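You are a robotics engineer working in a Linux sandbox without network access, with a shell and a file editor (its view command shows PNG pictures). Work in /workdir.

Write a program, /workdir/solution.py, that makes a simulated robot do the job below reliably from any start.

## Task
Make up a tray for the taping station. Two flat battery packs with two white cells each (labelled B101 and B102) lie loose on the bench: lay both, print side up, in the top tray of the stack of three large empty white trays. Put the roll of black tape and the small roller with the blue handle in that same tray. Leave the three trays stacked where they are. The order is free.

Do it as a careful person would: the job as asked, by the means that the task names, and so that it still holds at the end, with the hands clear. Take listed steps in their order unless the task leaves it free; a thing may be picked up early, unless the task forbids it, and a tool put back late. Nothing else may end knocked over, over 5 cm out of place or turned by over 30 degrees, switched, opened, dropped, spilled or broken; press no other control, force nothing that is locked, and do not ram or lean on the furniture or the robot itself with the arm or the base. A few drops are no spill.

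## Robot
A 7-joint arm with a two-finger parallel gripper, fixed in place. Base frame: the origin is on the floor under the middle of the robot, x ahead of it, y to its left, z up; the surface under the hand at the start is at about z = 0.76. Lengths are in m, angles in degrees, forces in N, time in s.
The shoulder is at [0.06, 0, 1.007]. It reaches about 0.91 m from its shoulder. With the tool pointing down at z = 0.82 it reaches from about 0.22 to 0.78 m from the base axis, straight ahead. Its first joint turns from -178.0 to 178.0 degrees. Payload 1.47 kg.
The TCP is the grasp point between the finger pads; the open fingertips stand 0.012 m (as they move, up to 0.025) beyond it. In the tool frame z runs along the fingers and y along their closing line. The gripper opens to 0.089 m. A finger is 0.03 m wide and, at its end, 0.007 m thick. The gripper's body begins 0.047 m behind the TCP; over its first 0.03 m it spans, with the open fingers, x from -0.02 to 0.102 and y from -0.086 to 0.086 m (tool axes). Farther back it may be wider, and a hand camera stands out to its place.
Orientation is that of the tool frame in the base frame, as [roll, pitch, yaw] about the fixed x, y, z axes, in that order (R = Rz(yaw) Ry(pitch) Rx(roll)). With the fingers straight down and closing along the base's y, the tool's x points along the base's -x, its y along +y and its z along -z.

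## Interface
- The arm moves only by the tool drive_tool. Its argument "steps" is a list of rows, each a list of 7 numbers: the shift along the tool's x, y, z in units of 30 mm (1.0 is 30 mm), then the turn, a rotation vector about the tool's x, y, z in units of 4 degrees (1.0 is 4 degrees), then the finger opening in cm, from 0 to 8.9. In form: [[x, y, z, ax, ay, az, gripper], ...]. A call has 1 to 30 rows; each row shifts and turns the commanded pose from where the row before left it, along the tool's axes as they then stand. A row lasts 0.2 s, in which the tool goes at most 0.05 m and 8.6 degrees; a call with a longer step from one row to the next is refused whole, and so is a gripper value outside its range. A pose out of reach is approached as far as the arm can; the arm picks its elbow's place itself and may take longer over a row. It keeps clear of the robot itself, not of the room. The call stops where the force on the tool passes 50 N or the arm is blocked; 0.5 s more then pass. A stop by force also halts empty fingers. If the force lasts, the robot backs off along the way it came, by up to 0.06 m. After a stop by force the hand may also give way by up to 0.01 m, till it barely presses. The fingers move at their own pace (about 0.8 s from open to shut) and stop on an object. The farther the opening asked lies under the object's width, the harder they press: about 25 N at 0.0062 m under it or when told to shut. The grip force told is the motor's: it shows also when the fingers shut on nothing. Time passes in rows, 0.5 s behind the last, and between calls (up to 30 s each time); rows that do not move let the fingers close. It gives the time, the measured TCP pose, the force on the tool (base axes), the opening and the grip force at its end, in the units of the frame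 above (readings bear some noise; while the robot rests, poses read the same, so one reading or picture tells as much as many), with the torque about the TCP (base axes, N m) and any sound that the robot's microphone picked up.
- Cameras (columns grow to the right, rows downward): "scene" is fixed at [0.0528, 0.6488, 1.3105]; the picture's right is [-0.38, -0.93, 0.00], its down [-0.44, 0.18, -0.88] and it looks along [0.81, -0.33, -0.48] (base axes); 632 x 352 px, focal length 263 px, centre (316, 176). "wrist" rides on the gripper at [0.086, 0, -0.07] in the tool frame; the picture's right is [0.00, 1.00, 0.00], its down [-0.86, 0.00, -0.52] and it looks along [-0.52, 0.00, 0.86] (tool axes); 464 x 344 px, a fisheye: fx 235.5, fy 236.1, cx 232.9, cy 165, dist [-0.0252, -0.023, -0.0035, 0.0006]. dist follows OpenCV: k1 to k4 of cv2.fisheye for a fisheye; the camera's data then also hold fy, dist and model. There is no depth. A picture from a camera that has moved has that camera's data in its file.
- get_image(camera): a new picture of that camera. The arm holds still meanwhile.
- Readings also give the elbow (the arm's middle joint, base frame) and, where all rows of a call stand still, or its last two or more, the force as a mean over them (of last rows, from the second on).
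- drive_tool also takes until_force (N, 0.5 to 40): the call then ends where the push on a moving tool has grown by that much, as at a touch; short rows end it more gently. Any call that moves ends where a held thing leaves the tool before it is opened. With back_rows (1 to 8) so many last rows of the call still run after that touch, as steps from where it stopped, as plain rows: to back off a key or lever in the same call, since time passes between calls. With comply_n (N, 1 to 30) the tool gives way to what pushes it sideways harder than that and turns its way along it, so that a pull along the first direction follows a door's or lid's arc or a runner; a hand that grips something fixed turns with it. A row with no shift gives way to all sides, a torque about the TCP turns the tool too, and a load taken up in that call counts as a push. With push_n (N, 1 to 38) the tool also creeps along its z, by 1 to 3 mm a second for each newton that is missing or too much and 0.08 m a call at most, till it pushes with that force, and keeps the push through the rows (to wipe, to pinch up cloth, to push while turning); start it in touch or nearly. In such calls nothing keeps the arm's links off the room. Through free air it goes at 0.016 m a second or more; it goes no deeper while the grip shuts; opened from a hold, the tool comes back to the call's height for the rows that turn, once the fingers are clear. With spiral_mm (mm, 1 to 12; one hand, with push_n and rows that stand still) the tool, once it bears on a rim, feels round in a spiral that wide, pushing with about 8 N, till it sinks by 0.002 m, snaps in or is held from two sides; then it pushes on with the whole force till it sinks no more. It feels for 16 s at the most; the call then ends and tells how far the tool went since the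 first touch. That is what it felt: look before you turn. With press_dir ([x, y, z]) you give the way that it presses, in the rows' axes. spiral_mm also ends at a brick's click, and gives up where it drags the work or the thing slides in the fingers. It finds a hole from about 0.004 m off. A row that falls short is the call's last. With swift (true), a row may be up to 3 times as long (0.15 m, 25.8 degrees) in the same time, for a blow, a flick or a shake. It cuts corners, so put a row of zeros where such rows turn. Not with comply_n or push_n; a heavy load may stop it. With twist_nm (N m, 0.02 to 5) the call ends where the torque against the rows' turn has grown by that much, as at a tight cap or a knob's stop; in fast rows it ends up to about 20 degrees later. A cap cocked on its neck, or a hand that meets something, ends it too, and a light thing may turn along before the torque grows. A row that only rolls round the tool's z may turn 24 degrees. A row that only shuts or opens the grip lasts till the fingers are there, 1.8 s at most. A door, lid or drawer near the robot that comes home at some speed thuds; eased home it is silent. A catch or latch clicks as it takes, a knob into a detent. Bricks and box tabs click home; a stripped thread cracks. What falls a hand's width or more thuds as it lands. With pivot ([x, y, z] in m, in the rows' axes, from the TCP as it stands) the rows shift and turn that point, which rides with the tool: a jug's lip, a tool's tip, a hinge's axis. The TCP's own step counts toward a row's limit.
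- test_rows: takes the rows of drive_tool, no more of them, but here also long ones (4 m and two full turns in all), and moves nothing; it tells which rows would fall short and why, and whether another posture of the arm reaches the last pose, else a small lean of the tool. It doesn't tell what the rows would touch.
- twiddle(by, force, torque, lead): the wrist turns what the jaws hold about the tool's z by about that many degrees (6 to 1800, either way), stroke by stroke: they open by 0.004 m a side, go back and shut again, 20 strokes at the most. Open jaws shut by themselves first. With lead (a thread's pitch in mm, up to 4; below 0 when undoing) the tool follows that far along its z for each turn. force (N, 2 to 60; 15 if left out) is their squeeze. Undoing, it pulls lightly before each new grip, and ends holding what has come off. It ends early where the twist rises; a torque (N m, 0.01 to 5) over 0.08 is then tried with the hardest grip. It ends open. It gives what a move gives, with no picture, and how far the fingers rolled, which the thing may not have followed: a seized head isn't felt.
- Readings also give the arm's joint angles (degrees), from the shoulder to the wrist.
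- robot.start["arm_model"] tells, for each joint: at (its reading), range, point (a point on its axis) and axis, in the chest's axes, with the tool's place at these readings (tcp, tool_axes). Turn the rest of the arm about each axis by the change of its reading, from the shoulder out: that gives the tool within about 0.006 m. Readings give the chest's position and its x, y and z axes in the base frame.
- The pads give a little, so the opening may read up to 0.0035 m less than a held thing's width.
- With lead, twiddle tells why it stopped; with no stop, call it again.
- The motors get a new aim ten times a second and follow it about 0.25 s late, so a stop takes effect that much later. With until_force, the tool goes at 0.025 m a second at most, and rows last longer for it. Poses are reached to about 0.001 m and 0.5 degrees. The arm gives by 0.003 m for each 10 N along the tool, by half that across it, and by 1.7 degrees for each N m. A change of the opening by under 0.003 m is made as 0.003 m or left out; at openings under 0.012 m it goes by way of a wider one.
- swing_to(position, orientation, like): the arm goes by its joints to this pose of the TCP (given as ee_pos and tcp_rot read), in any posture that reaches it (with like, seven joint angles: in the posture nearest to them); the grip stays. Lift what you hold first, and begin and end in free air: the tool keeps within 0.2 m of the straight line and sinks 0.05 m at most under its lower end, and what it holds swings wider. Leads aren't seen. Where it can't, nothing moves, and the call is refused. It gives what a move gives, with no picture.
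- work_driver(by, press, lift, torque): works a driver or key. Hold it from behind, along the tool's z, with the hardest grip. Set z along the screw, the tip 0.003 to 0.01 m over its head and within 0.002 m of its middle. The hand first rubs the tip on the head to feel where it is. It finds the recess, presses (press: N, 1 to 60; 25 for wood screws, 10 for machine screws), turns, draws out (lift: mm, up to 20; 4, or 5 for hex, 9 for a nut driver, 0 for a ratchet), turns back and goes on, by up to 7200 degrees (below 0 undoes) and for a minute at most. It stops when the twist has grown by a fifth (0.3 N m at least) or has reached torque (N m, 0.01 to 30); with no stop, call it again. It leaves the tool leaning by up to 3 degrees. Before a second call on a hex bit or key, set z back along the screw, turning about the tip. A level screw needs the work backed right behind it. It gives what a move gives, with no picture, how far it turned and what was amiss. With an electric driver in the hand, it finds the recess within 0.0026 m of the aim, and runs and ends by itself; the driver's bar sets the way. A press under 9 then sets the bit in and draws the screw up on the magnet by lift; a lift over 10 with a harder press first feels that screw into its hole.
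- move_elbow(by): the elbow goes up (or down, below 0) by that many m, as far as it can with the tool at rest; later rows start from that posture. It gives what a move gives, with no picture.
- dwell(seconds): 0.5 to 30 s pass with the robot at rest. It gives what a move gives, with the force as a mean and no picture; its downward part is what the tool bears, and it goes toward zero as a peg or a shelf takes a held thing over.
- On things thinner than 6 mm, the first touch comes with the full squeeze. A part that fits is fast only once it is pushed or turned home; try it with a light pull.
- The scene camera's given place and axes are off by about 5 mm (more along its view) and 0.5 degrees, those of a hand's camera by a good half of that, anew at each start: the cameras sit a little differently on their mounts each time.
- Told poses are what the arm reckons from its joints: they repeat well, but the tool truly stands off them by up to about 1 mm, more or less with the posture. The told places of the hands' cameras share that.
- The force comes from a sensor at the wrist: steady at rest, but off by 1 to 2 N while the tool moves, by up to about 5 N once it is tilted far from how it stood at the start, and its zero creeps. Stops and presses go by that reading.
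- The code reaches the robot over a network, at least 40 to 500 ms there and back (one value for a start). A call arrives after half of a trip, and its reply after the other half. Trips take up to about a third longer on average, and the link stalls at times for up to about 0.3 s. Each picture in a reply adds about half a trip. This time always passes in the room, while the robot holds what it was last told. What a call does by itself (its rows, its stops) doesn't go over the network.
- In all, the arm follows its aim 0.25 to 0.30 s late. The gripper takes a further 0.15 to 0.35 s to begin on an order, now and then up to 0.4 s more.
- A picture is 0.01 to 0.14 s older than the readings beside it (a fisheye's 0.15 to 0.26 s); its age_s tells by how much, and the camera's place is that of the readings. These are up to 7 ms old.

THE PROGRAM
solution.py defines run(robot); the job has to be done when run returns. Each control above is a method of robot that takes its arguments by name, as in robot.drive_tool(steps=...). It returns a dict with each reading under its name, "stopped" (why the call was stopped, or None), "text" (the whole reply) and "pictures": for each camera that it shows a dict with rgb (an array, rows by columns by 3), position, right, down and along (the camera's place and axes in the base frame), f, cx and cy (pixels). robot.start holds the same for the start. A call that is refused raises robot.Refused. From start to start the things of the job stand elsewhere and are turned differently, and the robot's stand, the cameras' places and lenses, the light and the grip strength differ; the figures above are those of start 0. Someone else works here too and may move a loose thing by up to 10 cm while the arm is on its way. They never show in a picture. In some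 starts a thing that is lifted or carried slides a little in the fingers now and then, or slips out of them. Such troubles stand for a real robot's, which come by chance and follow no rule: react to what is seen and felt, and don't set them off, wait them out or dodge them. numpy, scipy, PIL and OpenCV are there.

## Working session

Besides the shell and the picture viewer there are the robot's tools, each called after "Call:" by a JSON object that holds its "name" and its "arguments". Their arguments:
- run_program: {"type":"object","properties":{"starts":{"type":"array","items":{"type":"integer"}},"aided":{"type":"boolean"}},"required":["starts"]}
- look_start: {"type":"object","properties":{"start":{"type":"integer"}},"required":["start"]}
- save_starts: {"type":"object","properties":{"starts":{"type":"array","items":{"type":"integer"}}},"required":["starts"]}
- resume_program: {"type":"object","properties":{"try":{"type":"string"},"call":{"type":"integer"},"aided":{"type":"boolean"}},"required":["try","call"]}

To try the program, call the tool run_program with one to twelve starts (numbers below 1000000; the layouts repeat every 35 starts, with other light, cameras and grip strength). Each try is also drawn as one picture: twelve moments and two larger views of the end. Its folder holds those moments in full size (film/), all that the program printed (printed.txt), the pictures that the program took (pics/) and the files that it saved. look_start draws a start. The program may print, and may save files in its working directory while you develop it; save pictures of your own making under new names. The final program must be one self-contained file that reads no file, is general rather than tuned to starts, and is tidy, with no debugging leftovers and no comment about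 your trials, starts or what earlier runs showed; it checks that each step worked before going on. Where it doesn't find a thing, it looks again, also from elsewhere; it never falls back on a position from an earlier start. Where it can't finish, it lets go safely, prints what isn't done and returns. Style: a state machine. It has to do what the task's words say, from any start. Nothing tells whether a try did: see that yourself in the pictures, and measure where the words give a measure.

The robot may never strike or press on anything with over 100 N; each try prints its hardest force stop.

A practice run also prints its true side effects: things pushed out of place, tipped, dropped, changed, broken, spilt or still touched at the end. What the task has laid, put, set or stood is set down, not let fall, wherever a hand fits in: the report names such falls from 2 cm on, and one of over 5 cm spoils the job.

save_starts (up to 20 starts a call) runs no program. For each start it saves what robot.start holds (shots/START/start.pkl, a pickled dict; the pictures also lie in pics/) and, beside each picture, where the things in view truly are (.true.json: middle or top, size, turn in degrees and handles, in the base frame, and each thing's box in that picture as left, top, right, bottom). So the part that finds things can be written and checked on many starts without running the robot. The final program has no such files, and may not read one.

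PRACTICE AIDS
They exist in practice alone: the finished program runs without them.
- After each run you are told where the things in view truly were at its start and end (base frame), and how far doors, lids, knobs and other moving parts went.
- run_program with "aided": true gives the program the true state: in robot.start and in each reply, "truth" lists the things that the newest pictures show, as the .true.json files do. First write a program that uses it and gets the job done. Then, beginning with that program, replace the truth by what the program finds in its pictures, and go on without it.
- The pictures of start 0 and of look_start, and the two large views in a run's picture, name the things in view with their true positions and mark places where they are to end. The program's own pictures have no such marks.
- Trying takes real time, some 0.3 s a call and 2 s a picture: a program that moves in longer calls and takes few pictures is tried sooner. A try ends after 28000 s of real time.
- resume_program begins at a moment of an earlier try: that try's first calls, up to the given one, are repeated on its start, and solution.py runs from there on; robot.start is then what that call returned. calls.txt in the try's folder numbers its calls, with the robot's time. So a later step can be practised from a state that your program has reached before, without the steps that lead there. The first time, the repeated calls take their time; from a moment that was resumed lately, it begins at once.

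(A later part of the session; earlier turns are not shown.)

```bash
cd /workdir && cat p4_job.py; cat dbg.py; cat mk.sh
```

```text
# ---------------------------------------------------------------- the job

WANTED = {ROLLER: 1, TAPE: 1, PACK: 2}
NAMES = {ROLLER: "roller", TAPE: "roll of tape", PACK: "battery pack"}
GRIP_WIDTH = {ROLLER: 0.017, TAPE: 0.062, PACK: 0.0055}
HOVER = 0.07
CARRY_LOW = 0.025
CARRY_HIGH = 0.07
BERTH = (-0.023, 0.035)
SEARCH_PLACES = [(0.4, 0.13), (-0.36, 0.13), (0.0, 0.05), (0.62, 0.1), (-0.5, 0.08), (0.3, 0.33), (-0.3, 0.33)]
MOST_SETBACKS = 12
MOST_STEPS = 400


class State(Enum):
    FIND_TRAY = auto()
    MEASURE_BENCH = auto()
    TAKE_STOCK = auto()
    SEARCH = auto()
    LOOK_CLOSE = auto()
    PICK_UP = auto()
    SET_DOWN = auto()
    PUSH = auto()
    TAKE_AT_EDGE = auto()
    LAY_DOWN = auto()
    RECOVER = auto()
    PARK = auto()
    DONE = auto()


class Job:
    """The state machine: each state is the method of its name, which returns the next state."""

    def __init__(self, robot):
        self.robot, self.arm = robot, Arm(robot)
        self.camera_offset, self.white = np.zeros(3), None
        self.tray, self.edge, self.aside = None, 0.0, 0.3
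        self.stowed = {kind: [] for kind in WANTED}
        self.loose, self.clutter = [], []
        self.search_places = list(SEARCH_PLACES)
        self.kind = self.thing = self.route = self.refuge = None
        self.setbacks = Counter()

    def run(self):
        state = State.FIND_TRAY
        for _ in range(MOST_STEPS):
            try:
                state = getattr(self, state.name.lower())()
            except Setback as setback:
                print(f"{state.name}: {setback}")
                self.setbacks[self.kind] += 1
                state = State.DONE if state is State.PARK else State.RECOVER
            if state is State.DONE:
                break
        missing = [f"{self.lacking(kind)} x {NAMES[kind]}" for kind in WANTED if self.lacking(kind)]
        print(f"Not done, missing from the tray: {', '.join(missing)}." if missing else "The tray is made up.")

    # ---- what is known

    def lacking(self, kind):
        return max(WANTED[kind] - len(self.stowed[kind]), 0)

    def chores(self):
        return [kind for kind in WANTED
                if self.lacking(kind) and self.setbacks[kind] < MOST_SETBACKS * WANTED[kind]]

    def pockets(self):
        """The floors of the far and the near pocket."""
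        return [self.tray.part((0.0, side * POCKET_OFFSET), POCKET_HALF, TRAY_FLOOR) for side in (1, -1)]

    def berths(self):
        """The places kept for the packs that are still to come."""
        return [pocket.part(BERTH, PACK.half) for pocket in self.pockets()
                if all(pocket.distance(pack.middle) > 0 for pack in self.stowed[PACK])]

    def in_tray(self):
        leads = [pack.part(LEAD_MIDDLE, LEAD_HALF) for pack in self.stowed[PACK]]
        return sum(self.stowed.values(), leads)

    def obstacles(self):
        return [self.tray, *self.clutter, *(thing for thing in self.loose if thing is not self.thing)]

    def back_of_bench(self):
        """The station's equipment stands behind the tray's middle; the work is done before it."""
        return Outline((self.tray.middle[1] + 1.0) * AWAY, 0.0, (2.0, 1.0))

    # ---- looking and getting about

    def view(self):
        picture = self.robot.get_image(camera="wrist")["pictures"]["wrist"]
        white = np.percentile(picture["rgb"], 97) if self.white is None else self.white
        return View(picture, self.arm, self.camera_offset, white)

    def travel(self, pose, then=()):
        """Swing the empty hand to the pose, over the things and well out from the shoulder."""
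        arm, via = self.arm, []
        for point in np.linspace(arm.place, pose[0], 5)[[1, 3]]:
            radius = max(np.linalg.norm((point - arm.shoulder)[:2]), 0.42)
            via.append(at_height(arm.shoulder + radius * heading(arm.bearing(point)), max(point[2], 0.15)))
        arm.swing(arm.posture_for(pose, then), via)

    def look_at(self, target, height, azimuth=None):
        azimuth = self.arm.bearing(target) if azimuth is None else azimuth
        for tilt in np.arange(0.0, 1.0, 0.15):
            axes = from_above(azimuth, 0.35 + tilt)
            place = at_height(target, height) - height * np.tan(tilt) * heading(azimuth) - axes @ CAMERA_MOUNT
            if self.arm.spare_reach(place, axes) > 2 * SPARE_REACH:
                self.travel((place, axes))
                self.arm.set_grip(FULLY_OPEN)
                return self.view()
        raise Setback("the place is too far to look at")

    def sight_tray(self, target, azimuth):
        view = self.look_at(target - 0.02 * heading(azimuth), 0.4, azimuth)
        for tray in view.find(TRAY, Outline(target, azimuth, (0.11, 0.11)), in_sight=0.6):
            self.tray = Outline(tray.middle, azimuth - np.pi / 2 + wrap(tray.yaw - azimuth + np.pi / 2, np.pi), TRAY.half)
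            return view
        raise Setback("the tray is not in sight")

    def make_sure_it_is_there(self):
        if self.view().misses(self.kind, self.thing):
            raise Setback(f"the {NAMES[self.kind]} is no longer where it was seen")

    def touch_down(self, expected, force=2.5):
        """Lower the hand till it touches; gives how far above the expected height of the TCP that was."""
        arm = self.arm
        for height, step in [(expected + 0.007, 0.005), (expected - 0.012, 0.0015)]:
            if arm.place[2] > height and arm.glide([(at_height(arm.place, height), arm.axes)], step, touch=force):
                return arm.place[2] - expected
        raise Setback("nothing was felt under the hand")

    # ---- states: getting to know the place

    def find_tray(self):
        arm = self.arm
        for azimuth in (0.2, 0.9, -0.6, 1.6, -1.4):
            self.travel((at_height(arm.shoulder, 0.38) + 0.4 * heading(azimuth), from_above(azimuth, 0.7)))
            view = self.view()
            for tray in view.find(TRAY, Outline(at_height(view.place, 0.0), 0.0, (0.6, 0.6))):
                inside = view.patch(tray.part((0.0, 0.0), (0.11, 0.16), TRAY_FLOOR), 0.004) @ GREY
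                if np.nanpercentile(inside, 2) > 0.6 * np.nanmedian(inside):
                    bearing = arm.bearing(tray.middle)
                    arm.move_frame(tray.middle, bearing + wrap(tray.yaw + np.pi / 2 - bearing, np.pi) - np.pi / 2)
                    return State.MEASURE_BENCH
        raise Setback("no large empty tray is in sight")

    def measure_bench(self):
        """Calibrate the camera over the white tray, then tie the frame to the bench's front edge."""
        arm = self.arm
        view = self.look_at(0.02 * AWAY, 0.22, np.pi / 2)
        floor = view.patch(Outline(TRAY_FLOOR * UP + 0.1 * AWAY, 0.0, (0.1, 0.05)), 0.004)
        self.white = np.nanmedian(floor, axis=(0, 1)) * view.white
        for _ in range(4):
            self.camera_offset += View(view.lens, arm, self.camera_offset, self.white).camera_offset(arm)
        if np.linalg.norm(self.camera_offset) > 0.015:
            self.camera_offset = np.zeros(3)
        view = self.sight_tray(np.zeros(3), np.pi / 2)
        tray, self.tray = self.tray, None
        intercept, angle = view.front_edge(-0.39, -0.21)
        depth = (tray.middle - intercept * AWAY) @ heading(angle + np.pi / 2)
        arm.move_frame(tray.middle - depth * heading(angle + np.pi / 2), angle)
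        self.tray = Outline(depth * AWAY, tray.yaw - angle, TRAY.half)
        return State.SEARCH

    def take_stock(self):
        view = self.sight_tray(self.tray.middle, self.tray.yaw + np.pi / 2)
        floor = self.tray.part((0.0, 0.0), TRAY.half, TRAY_FLOOR)
        self.stowed = {kind: view.find(kind, floor)[:count] for kind, count in WANTED.items()}
        return State.SEARCH if self.chores() else State.PARK

    def loose_things(self, view, target, half):
        area = Outline(at_height(target, 0.0), 0.0, half)
        found = {kind: [thing for thing in view.find(kind, area, in_sight=0.7)
                        if self.tray.distance(thing.middle) > 0][:self.lacking(kind)]
                 for kind in WANTED if self.lacking(kind)}
        self.loose = sum(found.values(), [])
        return found

    def search(self):
        """Look the bench over, part by part; the small things go first, as they hinder the pushing."""
        for place in list(self.search_places):
            view = self.look_at(at_height(place, 0.0), 0.42)
            found = self.loose_things(view, place, (0.3, 0.2))
            self.clutter = view.clutter([self.tray, *self.loose])
            for kind in self.chores():
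                if found[kind]:
                    self.kind, self.thing = kind, found[kind][0]
                    self.search_places.sort(key=lambda other: other != place)
                    return State.LOOK_CLOSE
        return State.PARK

    def look_close(self):
        target = self.thing.middle
        view = self.look_at(target, 0.24)
        found = self.loose_things(view, target, (0.22, 0.18))[self.kind]
        if not found:
            raise Setback(f"the {NAMES[self.kind]} is not in sight")
        self.thing = min(found, key=lambda thing: np.linalg.norm(thing.middle - target))
        if np.linalg.norm(self.thing.middle - target) > 0.05:
            return State.LOOK_CLOSE
        return State.PUSH if self.kind is PACK else State.PICK_UP

    # ---- states: the tape and the roller

    def free_spot(self, behind, end_for_end):
        """The grip point and the hand's azimuth that leave the thing the most room in the tray."""
        kind, options = self.kind, []
        for slant in rad([0, 20, -20]) if kind is TAPE else rad([0, 90, -90]):
            azimuth = self.tray.yaw + np.pi / 2 + slant
            body = Outline(behind * heading(azimuth), azimuth + end_for_end, kind.half, kind.rounding).border()
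            fingers = finger_marks(np.zeros(3), azimuth, GRIP_WIDTH[kind])
            for pocket in self.pockets():
                points = pocket.point(*lattice(pocket.half, 0.002)).reshape(-1, 1, 3)
                both = points + np.vstack([body, fingers])
                room = np.minimum(np.minimum(-pocket.distance(both), clearance(both, self.in_tray())).min(axis=1),
                                  clearance(points + body, self.kept_free()).min(axis=1) - 0.003)
                merit = np.minimum(room, 0.012) - 0.02 * np.linalg.norm(points[:, 0] - self.arm.shoulder, axis=1)
                options.append((merit.max() - 0.006 * abs(slant), points[merit.argmax(), 0], azimuth))
        return max(options, key=lambda option: option[0])[1:]

    def kept_free(self):
        """The berths, and before each the room for the lead and the fingers."""
        return [part for berth in self.berths() for part in (berth, berth.part((-0.03, -0.07), (0.06, 0.04)))]

    def grips(self):
        """Ways to take the thing as (point, azimuth, opening), the best first."""
        thing, options = self.thing, []
        bearing = self.arm.bearing(thing.middle)
        if self.kind is TAPE:
            ways = [(0.0, bearing, skew, FULLY_OPEN) for skew in rad(range(-90, 91, 15))]
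        else:
            ways = [(along, thing.yaw + half_turn, skew, 0.036 + 0.05 * abs(skew))
                    for along in (-0.008, -0.03, -0.052) for half_turn in (0.0, np.pi)
                    for skew in rad(range(-50, 51, 10))]
        for along, azimuth, skew, opening in ways:
            point, off_bearing = thing.point(along, 0.0), wrap(azimuth + skew - bearing)
            marks = finger_marks(point, azimuth + skew, opening)
            cost = (abs(skew) + 6 * abs(along) + 0.2 * abs(off_bearing)
                    + 100 * max(0.006 - clearance(marks, self.obstacles()).min(), 0)
                    + 5 * max(-self.back_of_bench().distance(marks).min(), 0))
            options.append((cost, point, bearing + off_bearing, opening))
        return [option[1:] for option in sorted(options, key=lambda option: option[0])]

    def plan_carry(self):
        """The opening, the gripping pose and the route to the tray, low for as long as it can be."""
        arm, thing, width = self.arm, self.thing, GRIP_WIDTH[self.kind]
        for point, azimuth, opening in self.grips():
            leans = [lean for lean in LEANS if arm.spare_reach(*astride(point, azimuth, lean, width)) > SPARE_REACH]
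            if not leans:
                continue
            forward = np.cos(azimuth - thing.yaw) > 0
            behind = np.linalg.norm(thing.middle - point) * (1 if forward else -1)
            spot, final = self.free_spot(behind, 0.0 if forward else np.pi)
            for lean in leans:
                route = []
                for share in np.linspace(0, 1, 11):
                    under = point + share * (spot - point)
                    gap = self.tray.distance(under) - thing.half[0] - abs(behind)
                    height = max(np.interp(gap, [0.04, 0.1], [CARRY_HIGH, CARRY_LOW]), point[2] + CARRY_LOW)
                    route.append(astride(at_height(under, height), azimuth + share * (final - azimuth), lean, width))
                route.append(astride(spot, final, lean, width))
                if min(arm.spare_reach(*pose) for pose in route) > SPARE_REACH:
                    return opening, astride(point, azimuth, lean, width), route
        raise Setback(f"the {NAMES[self.kind]} is out of reach")

    def grip(self):
        arm, width = self.arm, GRIP_WIDTH[self.kind]
        arm.set_grip(0.0)
        if not max(width - 0.007, 0.0015) < arm.opening < width + 0.005:
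            raise Setback(f"the fingers did not get the {NAMES[self.kind]}")
        arm.least_hold = arm.opening / 2

    def pick_up(self):
        opening, pose, self.route = self.plan_carry()
        self.travel(raised(pose, HOVER), [pose, *self.route])
        self.make_sure_it_is_there()
        self.arm.set_grip(opening)
        if self.arm.glide([pose], 0.005, touch=4.0) and self.arm.place[2] > pose[0][2] + 0.003:
            raise Setback("the fingers came down on something")
        self.refuge = pose
        self.grip()
        return State.SET_DOWN

    def set_down(self):
        self.arm.glide(self.route[:-1], 0.035, rad(8))
        self.release(self.route[-1])
        return State.TAKE_STOCK

    def release(self, pose):
        arm = self.arm
        self.touch_down(pose[0][2])
        arm.least_hold = self.refuge = None
        arm.set_grip(min(arm.opening + 0.008, FULLY_OPEN))
        arm.shift(0.025 * UP, step=0.006)
        arm.shift((HOVER - 0.025) * UP)

    # ---- states: the packs

    def push(self):
        arm = self.arm
        planner = PushPlanner(arm, [self.back_of_bench(), *self.obstacles()], self.aside)
        if planner.can_take(self.thing, self.edge):
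            return State.TAKE_AT_EDGE
        opening, poses, expected = planner.next_stroke(self.thing, self.edge)
        self.travel(raised(poses[0], HOVER), poses)
        arm.set_grip(opening)
        self.make_sure_it_is_there()
        level = self.touch_down(poses[0][0][2])
        if level > 0.004:
            raise Setback("the fingers came down on something")
        if arm.glide([raised(pose, level + 0.0006) for pose in poses], 0.005, rad(3), touch=14.0):
            raise Setback("the push met resistance")
        arm.glide([(arm.place + 0.004 * unit(poses[-2][0] - poses[-1][0]) + rise * UP, arm.axes)
                   for rise in (0.001, HOVER)])
        self.thing = expected
        return State.LOOK_CLOSE

    def holding(self, far_edge, azimuth, dip):
        """The pose that has the middle of the held pack's far edge at that point."""
        axes = from_side(azimuth, dip, np.sign(self.arm.axes[2, 1]))
        return far_edge - self.overreach * axes[:, 2] + PACK.height / 2 * np.cos(dip) * UP, axes

    def take_at_edge(self):
        arm, pack = self.arm, self.thing
        azimuth = wrap(pack.yaw - np.pi / 2)
        inward = heading(azimuth)
        place, axes = edge_pose(arm, pack.middle - inward * (pack.middle[1] - self.edge) / inward[1], azimuth)
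        before, beyond = (place - 0.07 * inward, axes), (place + 0.006 * inward, axes)
        try:
            arm.set_grip(EDGE_OPENING)
            self.travel(raised(before, 0.17), [before, beyond])
            if not arm.can_glide([before, beyond]):
                raise Setback("the level hand has no room at this part of the edge")
        except Setback:
            self.aside = min(abs(pack.middle[0] - arm.base[0]) + 0.05, 0.45)
            raise
        arm.glide([raised(before, 0.09)])
        self.make_sure_it_is_there()
        arm.glide([before])
        if arm.glide([(place - 0.008 * inward, axes)], 0.005, touch=3.0):
            raise Setback("the fingers met the pack's side")
        arm.glide([beyond], 0.0015, touch=2.5)
        arm.glide([(at_height(arm.place - 0.002 * inward, place[2]), axes)])
        self.grip()
        self.overreach = (pack.middle - arm.place) @ inward + PACK.half[1]
        self.refuge = self.holding(np.array([pack.middle[0], 0.16, 0.0]), np.pi / 2, rad(45))
        arm.glide([raised((arm.place, axes), 0.012), raised(self.refuge, CARRY_LOW)], 0.02, rad(6))
        return State.LAY_DOWN

    def lay_down(self):
        arm, berth = self.arm, self.berths()[0]
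        azimuth = berth.yaw + np.pi / 2
        far_edge = berth.point(0.0, PACK.half[1])
        for dip in rad([45, 52, 59, 66]):
            pose = self.holding(far_edge - 0.015 * heading(azimuth), azimuth, dip)
            drawn_back = (pose[0] - 0.06 * heading(azimuth) - 0.04 * UP, pose[1])
            if arm.spare_reach(*drawn_back) < 0.46:
                break
        above = raised(pose, 0.045)
        gate = above[0] + (TRAY.half[0] + PACK.half[0] + 0.06) * np.sign(arm.place[0]) * RIGHT
        if abs(gate[0]) > abs(arm.place[0]):
            gate[0] = arm.place[0]
        gate[1] = arm.place[1]
        arm.glide([(gate, arm.axes)])
        arm.swing(arm.posture_for(above, [pose, drawn_back], nearness=0.5), stiffness=(6, 6, 6), tolerance=0.008)
        self.let_down(pose, 0.015)
        return State.TAKE_STOCK

    def let_down(self, pose, advance):
        """Stand the pack on its far edge, lower its near edge on the lower finger and draw that out."""
        arm, axes = self.arm, pose[1]
        forward, dip = unit(at_height(axes[:, 2], 0.0)), np.arcsin(-axes[2, 2])
        early = self.touch_down(pose[0][2], force=1.5)
        ahead = arm.place + np.clip(advance - early / np.tan(dip), 0.0, 1.5 * advance) * forward
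        arm.glide([(arm.place + 0.002 * UP, axes), (ahead + 0.002 * UP, axes), (ahead, axes)], 0.005)
        arm.least_hold = self.refuge = None
        opening = 0.012 + OVERHANG * np.tan(dip - rad(12))
        arm.set_grip(opening)
        floor = pose[0][2] - self.overreach * np.sin(dip) - PACK.height / 2 * np.cos(dip)
        far_edge = at_height(ahead + (ahead[2] - floor) / np.tan(dip) * forward, floor)
        lower_tip = axes @ [0.0, -np.sign(axes[2, 1]) * opening / 2, tip_length(opening)]
        arm.glide([(far_edge - back * forward + height * UP - lower_tip, axes)
                   for back, height in [(0.068, 0.03), (0.086, 0.01), (0.11, 0.008)]], 0.004)
        arm.shift(HOVER * UP - 0.015 * forward)

    # ---- states: trouble and the end

    def recover(self):
        """Put back what is held, get the hand clear and look again."""
        arm = self.arm
        if self.setbacks[self.kind] > 3 * MOST_SETBACKS:
            return State.PARK
        if arm.least_hold is not None:
            arm.glide([(at_height(self.refuge[0], arm.place[2]), self.refuge[1])])
            if self.kind is PACK:
                self.let_down(self.refuge, 0.0)
            else:
                self.release(self.refuge)
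        elif arm.opening > arm.grip + 0.0015:
            arm.set_grip(min(arm.opening + 0.015, FULLY_OPEN))
        if arm.axes[2, 2] > -0.1 and arm.place[2] < 0.01:
            arm.shift(-0.05 * arm.axes[:, 2])
        clear = 0.17 + 0.06 * arm.axes[2, 2]
        if arm.place[2] < clear:
            arm.shift((clear - arm.place[2]) * UP)
        return State.FIND_TRAY if self.tray is None else State.TAKE_STOCK

    def park(self):
        if self.arm.place[2] < 0.2:
            self.arm.shift(0.1 * UP)
        return State.DONE


def run(robot):
    Job(robot).run()


# ---- DEV ONLY
import pickle as _pk
_LOG=open('log.txt','w');_PICS=[];_T={'t':0,'n':0,'truth':None}
def _log(*a):
    print(f"[{_T['n']} {_T['t']:.0f}s]",*[np.round(x,4).tolist() if isinstance(x,(np.ndarray,float)) else _o(x) if isinstance(x,Outline) else x for x in a],file=_LOG,flush=True)
def _o(o): return f"({o.middle[0]*1000:.0f},{o.middle[1]*1000:.0f},{np.degrees(wrap(o.yaw)):.0f}d)"
class _R:
    def __init__(s,r): s._r=r;s.start=r.start;s.Refused=r.Refused
    def __getattr__(s,n):
        f=getattr(s._r,n)
        def g(**k):
            try: d=f(**k)
            except s.Refused as e: _log('   REFUSED',n,np.round(k.get('like',0)),str(e)[:60]);raise
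            _T['n']+=1;_T['t']=d.get('time_s',_T['t'])
            if n=='get_image': _T['truth']=d.get('truth')
            if d.get('stopped') and 'as much as' not in d['stopped']: _log('   stop',n,d['stopped'][:70],d.get('ee_pos'),d.get('ft_force'),d.get('opening'))
            if 'sound' in d.get('text','').lower() or 'thud' in d.get('text',''): _log('   SOUND',[l for l in d['text'].split('\n') if 'ound' in l or 'thud' in l])
            return d
        return g
def _inhand(s,tag):
    if not _T['truth']: return
    T=s.robot.get_image(camera='wrist')['truth'];n={PACK:'plain battery pack',TAPE:'insulating tape',ROLLER:'tape roller'}[s.kind]
    for t in T:
        p,R=s.arm.in_bench(np.array(t['centre']),spin(rad(t['yaw']))) if t['name']==n else (np.ones(3)*9,0)
        if np.linalg.norm(p-s.arm.place)<0.12: _log('  inhand',tag,((p-s.arm.place)@s.arm.axes*1000).round(),'at',(p*1000).round(),round(np.degrees(azimuth_of(R[:,0]))),'tilt',t['tilt'],np.degrees(s.arm.joints).round())
_ps=PushPlanner._poses
def _poses(s,place,facing,contact,length):
    _log('  stroke',int(contact),int(length));return _ps(s,place,facing,contact,length)
PushPlanner._poses=_poses
def _wrap(name):
    f=getattr(Job,name)
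    def g(s,*a,**k):
        if name in _ST and name not in('look_close','push'): _log(name.upper())
        if name in('let_down','release','lay_down'): _inhand(s,name)
        try: r=f(s,*a,**k)
        except Setback as e:
            if name in _ST: _log('  SETBACK',str(e),np.degrees(s.arm.joints).round(),s.arm.place)
            raise
        if name=='view':
            _PICS.append(dict(n=_T['n'],pic=r.lens,origin=s.arm.origin,frame=s.arm.frame,place=s.arm.place,axes=s.arm.axes,opening=s.arm.opening,offset=s.camera_offset.copy(),white=r.white,truth=_T['truth'],tray=s.tray and (s.tray.middle,s.tray.yaw),thing=s.thing and (s.thing.middle,s.thing.yaw)))
        if name in('look_close','take_stock'):
            _log('  seen',*([s.thing] if name=='look_close' else [s.tray,*[f"{NAMES[k]}{_o(o)}" for k in s.stowed for o in s.stowed[k]]]))
            if _T['truth']:
                L=[]
                for t in _T['truth']:
                    if t['name'] in('plain battery pack','insulating tape','tape roller','large tray'):
                        p,R=s.arm.in_bench(np.array(t['centre']),spin(rad(t['yaw'])))
                        if np.linalg.norm((p-(s.thing.middle if name=='look_close' else s.tray.middle))[:2])<(0.03 if name=='look_close' else 0.25): L.append(f"{t['name'].split()[-1]}({p[0]*1000:.0f},{p[1]*1000:.0f},{np.degrees(azimuth_of(R[:,0])):.0f}d z{p[2]*1000:.0f} t{t['tilt']})")
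                _log('  true',*L)
        if name=='push' and r is State.LOOK_CLOSE: _log('  want',s.thing,'lean',round(np.degrees(np.arccos(min(1,-s.arm.axes[2,2])))),'open',s.arm.grip)
        if name=='touch_down': _log('  early',r)
        if name=='grip': _log('  opening',s.arm.opening,s.arm.place,np.degrees(s.arm.joints).round())
        if name=='search': _log('  loose',*s.loose,'clutter',*[_o(c)+str(np.round(c.half,2)) for c in s.clutter])
        if name=='measure_bench': _log('  tray',s.tray,s.arm.origin,s.camera_offset,s.white)
        return r
    setattr(Job,name,g)
_ST=[x.name.lower() for x in State if x is not State.DONE]
for _n in _ST+['view','touch_down','grip']: _wrap(_n)
def run(robot):
    try: Job(_R(robot)).run()
    finally: _pk.dump(_PICS,open('views.pkl','wb'))
#!/bin/bash
cd /workdir; cat p1_base.py p2_vision.py p3_push.py p4_job.py "$@" > solution.py; python3 -m py_compile solution.py && wc -l solution.py
```

```bash
cd /workdir && cat t3.py tp.py tw.py fake.py dev.py; ls runs | tail -40; ls shots | head -50
```

```text
from tp import *
seen=set()
for st in range(35):
    a,T=setup(st);key=tuple(a.shoulder.round(2)[:2])
    if key in seen: continue
    seen.add(key);p,R=a.in_bench(np.array([0.01,0.04,0.76]),np.eye(3));plate=Outline(p,azimuth_of(R[:,0]),(0.15,0.17));s='';t0=time.time()
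    for u in np.arange(-0.7,0.71,0.04):
        if abs(u)<0.2: continue
        e=edge_pose(a,np.array([u,-0.07,0]),np.pi/2)
        if plate.distance(np.linspace(e[0],e[0]-0.3*AWAY,7)).min()<0.08: s+='#';continue
        Q=a.postures(*e);s+=str(min(9,int(Q[0][0]*2))) if Q else '.'
        if abs(u+.22)<.01: s+=' '
    print(st,key,s,round(time.time()-t0,1))
from fake import *
import time,sys
exec(open('p2_vision.py').read());exec(open('p3_push.py').read())
def setup(st):
    f=Fake(st);f.verbose=False;a=Arm(f);c,u,n=dev.bench(st);a.move_frame(np.array([*(c-0.265*n),0]),azimuth_of(u))
    def o(t,K):
        p,R=a.in_bench(np.array(t['centre']),spin(rad(t['yaw'])));return Outline(at_height(p,0),azimuth_of(R[:,0]),K.half,K.rounding)
    T=dev.truth(st)
    return a,{K:[o(t,K) for t in T if t['name']==n] for n,K in(('plain battery pack',PACK),('insulating tape',TAPE),('tape roller',ROLLER))}
OBS=[Outline(np.array([0,.265,0]),0,TRAY.half),Outline(np.array([0,.765,0]),0,(2,.5)),Outline(np.array([-1.15,.5,0]),0,(.5,.48))]
if __name__=='__main__':
  for st in range(35):
    a,T=setup(st);P=PushPlanner(a,OBS,0.30);out=[]
    for pack in T[PACK]:
        n=0;t0=time.time();s=''
        while n<12:
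            z,w=np.array([complex(*pack.middle[:2])]),np.exp([1j*pack.yaw])
            if P._lined_up(z,w,0.01)[0]: break
            r=P._search(z,w,0.015)
            if r is None: r=P._search(z,w,0.003);s+='m'
            if r is None: s+='FAIL';break
            poses=P._poses(z[0],w[0],*r);s+='L' if poses[0][1][2,2]>-0.9 else 'u'
            if not any(a.follow(q,poses) is not None for _,q in a.postures(*raised(poses[0],0.05))): s+='!'
            z=z+w*P.shifts[r[0],r[1]];w=w*P.turns[r[0],r[1]];pack=Outline(as_point(z[0]),np.angle(w[0]),PACK.half);n+=1
        e=edge_pose(a,np.array([pack.middle[0],-0.06,0]),np.pi/2);Q=a.postures(*e)
        out.append(f"{s} u{pack.middle[0]:.2f} v{pack.middle[1]:.2f} lean{np.degrees(P._rake_lean(z[0]+0.06j,0.01) or 0):.0f} {np.degrees(Q[0][1]).round().astype(int) if Q else None} {(time.time()-t0)/max(n,1):.1f}s")
    print(st,*out,sep=' | ')
import pickle,glob,sys,time
exec(open('p1_base.py').read());exec(open('p2_vision.py').read())
class VA:
    def __init__(s,d): s.__dict__.update(d)
    in_bench=Arm.in_bench
def views(run):
    for d in pickle.load(open(run+'/views.pkl','rb')):
        a=VA(d);yield a,View(d['pic'],a,d['offset'],d['white'])
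LOG=[]
_r=View._refine
def _ref(s,*a):
    r=_r(s,*a);LOG.append((r[0].middle[:2].round(3).tolist(),*[round(float(x),2) for x in r[1:]]));return r
View._refine=_ref
import dev,numpy as np
exec(open('p1_base.py').read())
class Fake:
    class Refused(Exception): pass
    def __init__(s,st):
        s.start=dev.start(st);s.K=Kinematics(s.start);s.q=rad(s.start['joint angles']);s.start['truth']=dev.truth(st);s.verbose=True
    def rep(s):
        p,R,_,_=s.K.forward(s.q);return {'joint angles':np.degrees(s.q),'opening':0.089,'ft_force':[0,0,0],'ee_pos':p,'tcp_rot':Rotation.from_matrix(R).as_euler('xyz',degrees=True),'stopped':None}
    def swing_to(s,position,orientation,like):
        q=rad(like);P=np.array([s.K.forward(x)[0] for x in np.linspace(s.q,q,20)])
        d=np.linalg.norm(P-np.linspace(P[0],P[-1],20),axis=1).max()
        if s.verbose: print('swing',np.round(position,3),np.round(like),'dev %.3f sink %.3f'%(d,min(P[0,2],P[-1,2])-P[:,2].min()))
        s.q=q;return s.rep()
    def get_image(s,camera):
        print('pic');return {'pictures':{'wrist':None},'truth':None}
if __name__=='__main__':
    exec(open('e6.py').read().replace("pickle.dump(out,open('data.pkl','wb'))",""))
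    for st in(4,25): print(st);run(Fake(st))
import json,pickle,numpy as np,cv2
def truth(s):
    T={}
    for c in('scene','wrist'):
        for t in json.load(open(f'shots/{s}/pics/000_{c}.true.json'))['things']:
            T[(t['name'],tuple(t['centre']))]=t
    return list(T.values())
def start(s): return pickle.load(open(f'shots/{s}/start.pkl','rb'))
def project(c,P):
    d=P-np.array(c['position']);x=d@np.array(c['right']);y=d@np.array(c['down']);z=d@np.array(c['along'])
    if c.get('model')=='fisheye':
        r=np.hypot(x,y)+1e-12;t=np.arctan2(r,z);k=c['dist'];td=t*(1+k[0]*t**2+k[1]*t**4+k[2]*t**6+k[3]*t**8)
        return np.stack([c['cx']+c['f']*td*x/r,c['cy']+c['fy']*td*y/r],-1),t<1.1
    return np.stack([c['cx']+c['f']*x/z,c['cy']+c['f']*y/z],-1),z>0.05
def bench(s):
    t=[t for t in truth(s) if t['name']=='large tray'][0]
    a=np.radians(t['yaw']+90);n=np.array([np.cos(a),np.sin(a)]);u=np.array([n[1],-n[0]])
    return np.array(t['centre'][:2]),u,n
def pic(path):
    c=json.load(open(path+'.json'));c={k:(np.array(v) if isinstance(v,list) else v) for k,v in c.items()};c['rgb']=cv2.imread(path+'.png')[:,:,::-1].copy();return c
def ortho(c,o,yaw,z,hw,hh,res,grid=0.02):
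    U,V=np.meshgrid(np.arange(-hw,hw,res),np.arange(hh,-hh,-res));a=np.radians(yaw)
    P=np.dstack([o[0]+U*np.cos(a)-V*np.sin(a),o[1]+U*np.sin(a)+V*np.cos(a),0*U+z])
    p,ok=project(c,P);p=p.astype('f4');m=cv2.remap(c['rgb'],p[...,0],p[...,1],cv2.INTER_CUBIC)[:,:,::-1].copy()
    for x in np.arange(-1,1,grid):
        for y in np.arange(-1,1,grid):
            cv2.circle(m,(int(round((x+hw)/res)),int(round((hh-y)/res))),3 if abs(x)+abs(y)<1e-6 else 1,(0,0,255),-1)
    return m
003_start0
004_start0
005_start0
006_start0
007_start19
008_start19
008_start8
009_start11
009_start28
010_start8
011_start8
012_start1
012_start14
012_start17
012_start19
012_start22
012_start25
012_start29
012_start30
012_start33
012_start4
012_start6
012_start9
013_start4
014_start0
015_start14
015_start19
015_start25
015_start29
016_start4
016_start6
017_start4
018_start33
0
1
10
11
12
13
14
15
16
17
18
19
2
20
21
22
23
24
25
26
27
28
29
3
30
31
32
33
34
4
5
6
7
8
9
```

View /workdir/start0/pics/000_scene.png

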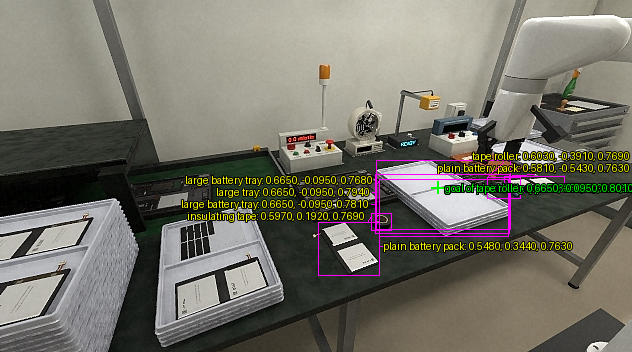

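```bash
cd /workdir && python3 t3.py; cat runs/015_start19/log.txt | cut -c1-200 | head -120
```

```text
0 (np.float64(-0.09), np.float64(-0.34)) 11111111#####111111111.... 0.6
1 (np.float64(-0.1), np.float64(-0.44)) 11111111#####111111111.... 0.6
2 (np.float64(-0.04), np.float64(-0.39)) .111111111###1111111111... 0.6
5 (np.float64(-0.05), np.float64(-0.34)) 1111111111###1111111111... 0.7
7 (np.float64(-0.1), np.float64(-0.39)) 11111111#####111111111.... 0.6
8 (np.float64(-0.09), np.float64(-0.39)) 11111111#####111111111.... 0.6
9 (np.float64(-0.1), np.float64(-0.41)) 544446#######111111111.... 0.6
11 (np.float64(-0.14), np.float64(-0.34)) 1111111######11111111..... 0.6
13 (np.float64(-0.04), np.float64(-0.34)) 1111111111###1111111111... 0.6
14 (np.float64(-0.1), np.float64(-0.46)) 4333334######111111111.... 0.6
15 (np.float64(-0.15), np.float64(-0.39)) 1111111######11111111..... 0.6
16 (np.float64(-0.1), np.float64(-0.34)) 11111111#####111111111.... 0.6
18 (np.float64(-0.1), np.float64(-0.36)) 76567.#######111111111.... 0.6
19 (np.float64(-0.14), np.float64(-0.39)) 1111111######11111111..... 0.6
22 (np.float64(-0.04), np.float64(-0.44)) .111111111###1111111111... 0.6
25 (np.float64(0.11), np.float64(-0.19)) .....11111112 ###0000000000 0.7
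29 (np.float64(-0.0), np.float64(-0.26)) ..5455655#####0000000000.. 0.6
33 (np.float64(0.05), np.float64(-0.31)) ....5567.6#####11111111100 0.6
34 (np.float64(-0.09), np.float64(-0.44)) 11111111#####111111111.... 0.6
[0 0s] FIND_TRAY
[2 4s] MEASURE_BENCH
[8 11s]   tray (0,262,-0d) [0.4539, -0.1445, 0.76] [-0.0021, 0.0008, 0.0005] [230.7695, 233.9883, 245.7188]
[8 11s] SEARCH
[10 13s]   loose (428,231,-7d) (465,98,159d) clutter (458,349,87d)[0.07 0.14]
[12 15s]   seen (429,229,-8d)
[12 15s]   true roller(427,226,-9d z9 t0)
[12 15s] PICK_UP
[17 26s]   opening 0.016 [0.4125, 0.2282, 0.0287] [-30.0, 75.0, -17.0, 47.0, -51.0, 29.0, 89.0]
[17 26s] SET_DOWN
[20 34s]   early 0.0026
[23 39s] TAKE_STOCK
[28 47s]   seen (1,261,-0d) roller(100,168,88d)
[28 47s]   true tray(2,261,-0d z34 t0) roller(101,165,89d z38 t0)
[28 47s] SEARCH
[30 49s]   loose (466,97,158d) clutter (439,353,90d)[0.07 0.12]
[32 51s]   seen (465,95,159d)
[32 51s]   true pack(464,92,160d z3 t0)
[32 51s]   stroke 41 7
[37 61s]   early 0.0014
[40 70s]   want (387,137,-180d) lean 45 open 0.0
[43 74s]   seen (385,133,173d)
[43 74s]   true pack(385,131,174d z3 t0)
[48 84s]   early 0.0011
[50 92s]   want (385,21,-180d) lean 30 open 0.06
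[53 96s]   seen (389,23,180d)
[53 96s]   true pack(389,21,180d z3 t0)
[53 96s] TAKE_AT_EDGE
[64 113s]   opening 0.0056 [0.3884, -0.0324, 0.0028] [-85.0, 63.0, 11.0, 90.0, 94.0, 77.0, -64.0]
[65 116s]    stop drive_tool stopped in row 9: the held thing left the tool; the commanded pose is  [0.5429, -0.5332, 0.86] [-0.2, -0.5, -0.1] 0.0
[65 116s]   SETBACK it slipped out of the fingers [-53.0, 43.0, -3.0, 84.0, 63.0, 43.0, -10.0] [0.389, 0.0875, 0.1]
[65 116s] RECOVER
[66 117s]    stop drive_tool stopped in row 1: the held thing left the tool; the commanded pose is  [0.5429, -0.5333, 0.8715] [-0.2, -0.6, 0.3] 0.0
[66 117s]   SETBACK the hand did not get there (stopped in row 1: the held thing left the tool; the commanded pose is now the measured one) [-53.0, 42.0, -3.0, 84.0, 62.0, 44.0, -9.0] [0.3891, 0.0875,
[66 117s] RECOVER
[67 118s] TAKE_STOCK
[71 125s]   seen (-0,262,-0d) roller(100,167,88d)
[71 125s]   true tray(2,261,-0d z34 t0) roller(101,165,89d z38 t0)
[71 125s] SEARCH
[73 127s]   loose (390,115,180d) clutter (438,353,90d)[0.07 0.12]
[75 129s]   seen (389,114,180d)
[75 129s]   true pack(389,111,180d z3 t0)
[80 139s]   early 0.0013
[82 146s]   want (389,21,-180d) lean 30 open 0.06
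[85 150s]   seen (391,23,-180d)
[85 150s]   true pack(391,21,180d z3 t0)
[85 150s] TAKE_AT_EDGE
[96 168s]   opening 0.0056 [0.3909, -0.0327, 0.0028] [-85.0, 63.0, 10.0, 89.0, 94.0, 78.0, -63.0]
[97 171s] LAY_DOWN
[98 171s]   inhand lay_down [-1.0, 0.0, 54.0] at [390.0, 125.0, 62.0] 180 tilt 45 [-53.0, 43.0, -4.0, 84.0, 64.0, 43.0, -10.0]
[104 182s]   early -0.0006
[108 192s] TAKE_STOCK
[111 196s]   seen (1,263,-0d) roller(100,168,88d) battery pack(-24,398,180d)
[111 196s]   true tray(2,262,-0d z34 t0) pack(-23,396,180d z32 t0) roller(101,166,89d z38 t0)
[111 196s] SEARCH
[116 204s]   loose (-299,213,1d) (-307,79,-0d) clutter (-283,348,90d)[0.04 0.04] (-813,156,2d)[0.15 0.14]
[118 207s]   seen (-298,212,1d)
[118 207s]   true tape(-297,211,162d z9 t0)
[118 207s] PICK_UP
[122 214s]   opening 0.062 [-0.2981, 0.2116, 0.0259] [14.0, 34.0, 0.0, 106.0, 0.0, 24.0, -0.0]
[122 214s] SET_DOWN
[125 222s]   early 0.001
[128 227s] TAKE_STOCK
[131 232s]   seen (1,262,-0d) roller(100,168,87d) roll of tape(-44,309,-0d) battery pack(-24,398,180d)
[131 232s]   true tray(2,262,-0d z34 t0) pack(-23,396,180d z32 t0) tape(-43,307,148d z38 t0) roller(101,166,89d z38 t0)
[131 232s] SEARCH
[133 235s]   loose (-307,79,-0d) clutter (-282,348,90d)[0.04 0.04] (-814,156,2d)[0.15 0.14]
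[135 238s]   seen (-306,77,-0d)
[135 238s]   true pack(-304,77,-0d z3 t0)
[135 238s]   stroke 35 10
[140 249s]   early 0.0007
[143 261s]   want (-401,72,42d) lean 0 open 0.0
[146 265s]   seen (-391,58,25d)
[146 265s]   true pack(-390,58,25d z3 t0)
[146 265s]   stroke 12 10
[151 276s]   early 0.0008
[154 288s]   want (-452,110,74d) lean 0 open 0.0
[157 292s]   seen (-456,105,73d)
[157 292s]   true pack(-455,105,73d z3 t0)
[157 292s]   stroke 15 10
[162 302s]   early 0.001
[165 314s]   want (-376,115,121d) lean 0 open 0.0
[168 318s]   seen (-375,123,118d)
[168 318s]   true pack(-374,122,118d z3 t0)
[168 318s]   stroke 12 8
[173 329s]   early 0.0009
[176 339s]   want (-419,75,157d) lean 0 open 0.0
[179 343s]   seen (-416,71,155d)
[179 343s]   true pack(-415,69,155d z3 t0)
[179 343s]   stroke 36 9
[184 354s]   early 0.0008
[187 364s]   want (-529,96,-180d) lean 0 open 0.0
[190 368s]   seen (-532,86,-180d)
[190 368s]   true pack(-530,85,180d z3 t0)
[195 378s]   early 0.0012
[196 381s]   SETBACK the push met resistance [37.0, 48.0, -0.0, 76.0, 1.0, 55.0, 36.0] [-0.5321, 0.1351, 0.0226]
[196 381s] RECOVER
[197 382s] TAKE_STOCK
[201 389s]   seen (0,263,-0d) roller(100,169,88d) roll of tape(-44,309,1d) battery pack(-25,398,180d)
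[201 389s]   true tray(2,262,-0d z34 t0) pack(-23,396,180d z32 t0) tape(-43,307,148d z38 t0) roller(101,166,89d z38 t0)
[201 389s] SEARCH
[203 392s]   loose (-531,70,180d) clutter (-280,348,90d)[0.04 0.05] (-813,156,2d)[0.15 0.14]
[205 394s]   seen (-532,70,180d)
[205 394s]   true pack(-530,67,180d z3 t0)
[210 405s]   early 0.001
[212 410s]   want (-532,19,-180d) lean 0 open 0.06
[215 413s]   seen (-532,18,-180d)
[215 413s]   true pack(-529,16,180d z3 t0)
[215 413s] TAKE_AT_EDGE
[226 431s]   opening 0.0056 [-0.5317, -0.0289, 0.0028] [78.0, 49.0, -5.0, 121.0, -105.0, 84.0, 81.0]
[227 434s] LAY_DOWN
[228 434s]   inhand lay_down [-4.0, -1.0, 62.0] at [-528.0, 136.0, 49.0] 180 tilt 46 [48.0, 25.0, -5.0, 113.0, -77.0, 28.0, 20.0]
[229 437s]   SETBACK it slipped out of the fingers [34.0, 2.0, -17.0, 136.0, -99.0, 12.0, 22.0] [-0.3205, 0.0934, 0.1428]
[229 437s] RECOVER
[229 437s] TAKE_STOCK
[230 438s]    stop swing_to the held thing left the tool; the commanded pose is now the measured o [0.5458, 0.1765, 0.9018] [-0.4, -0.2, -0.3] 0.0
[230 438s]   SETBACK the swing was stopped (the held thing left the tool; the commanded pose is now the measured one) [34.0, 2.0, -17.0, 136.0, -99.0, 12.0, 22.0] [-0.3207, 0.0931, 0.1418]
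[230 438s] RECOVER
[230 438s] TAKE_STOCK
[234 445s]   seen (-0,262,-0d) roller(100,169,88d) roll of tape(-44,309,-1d) battery pack(-25,398,180d)
```

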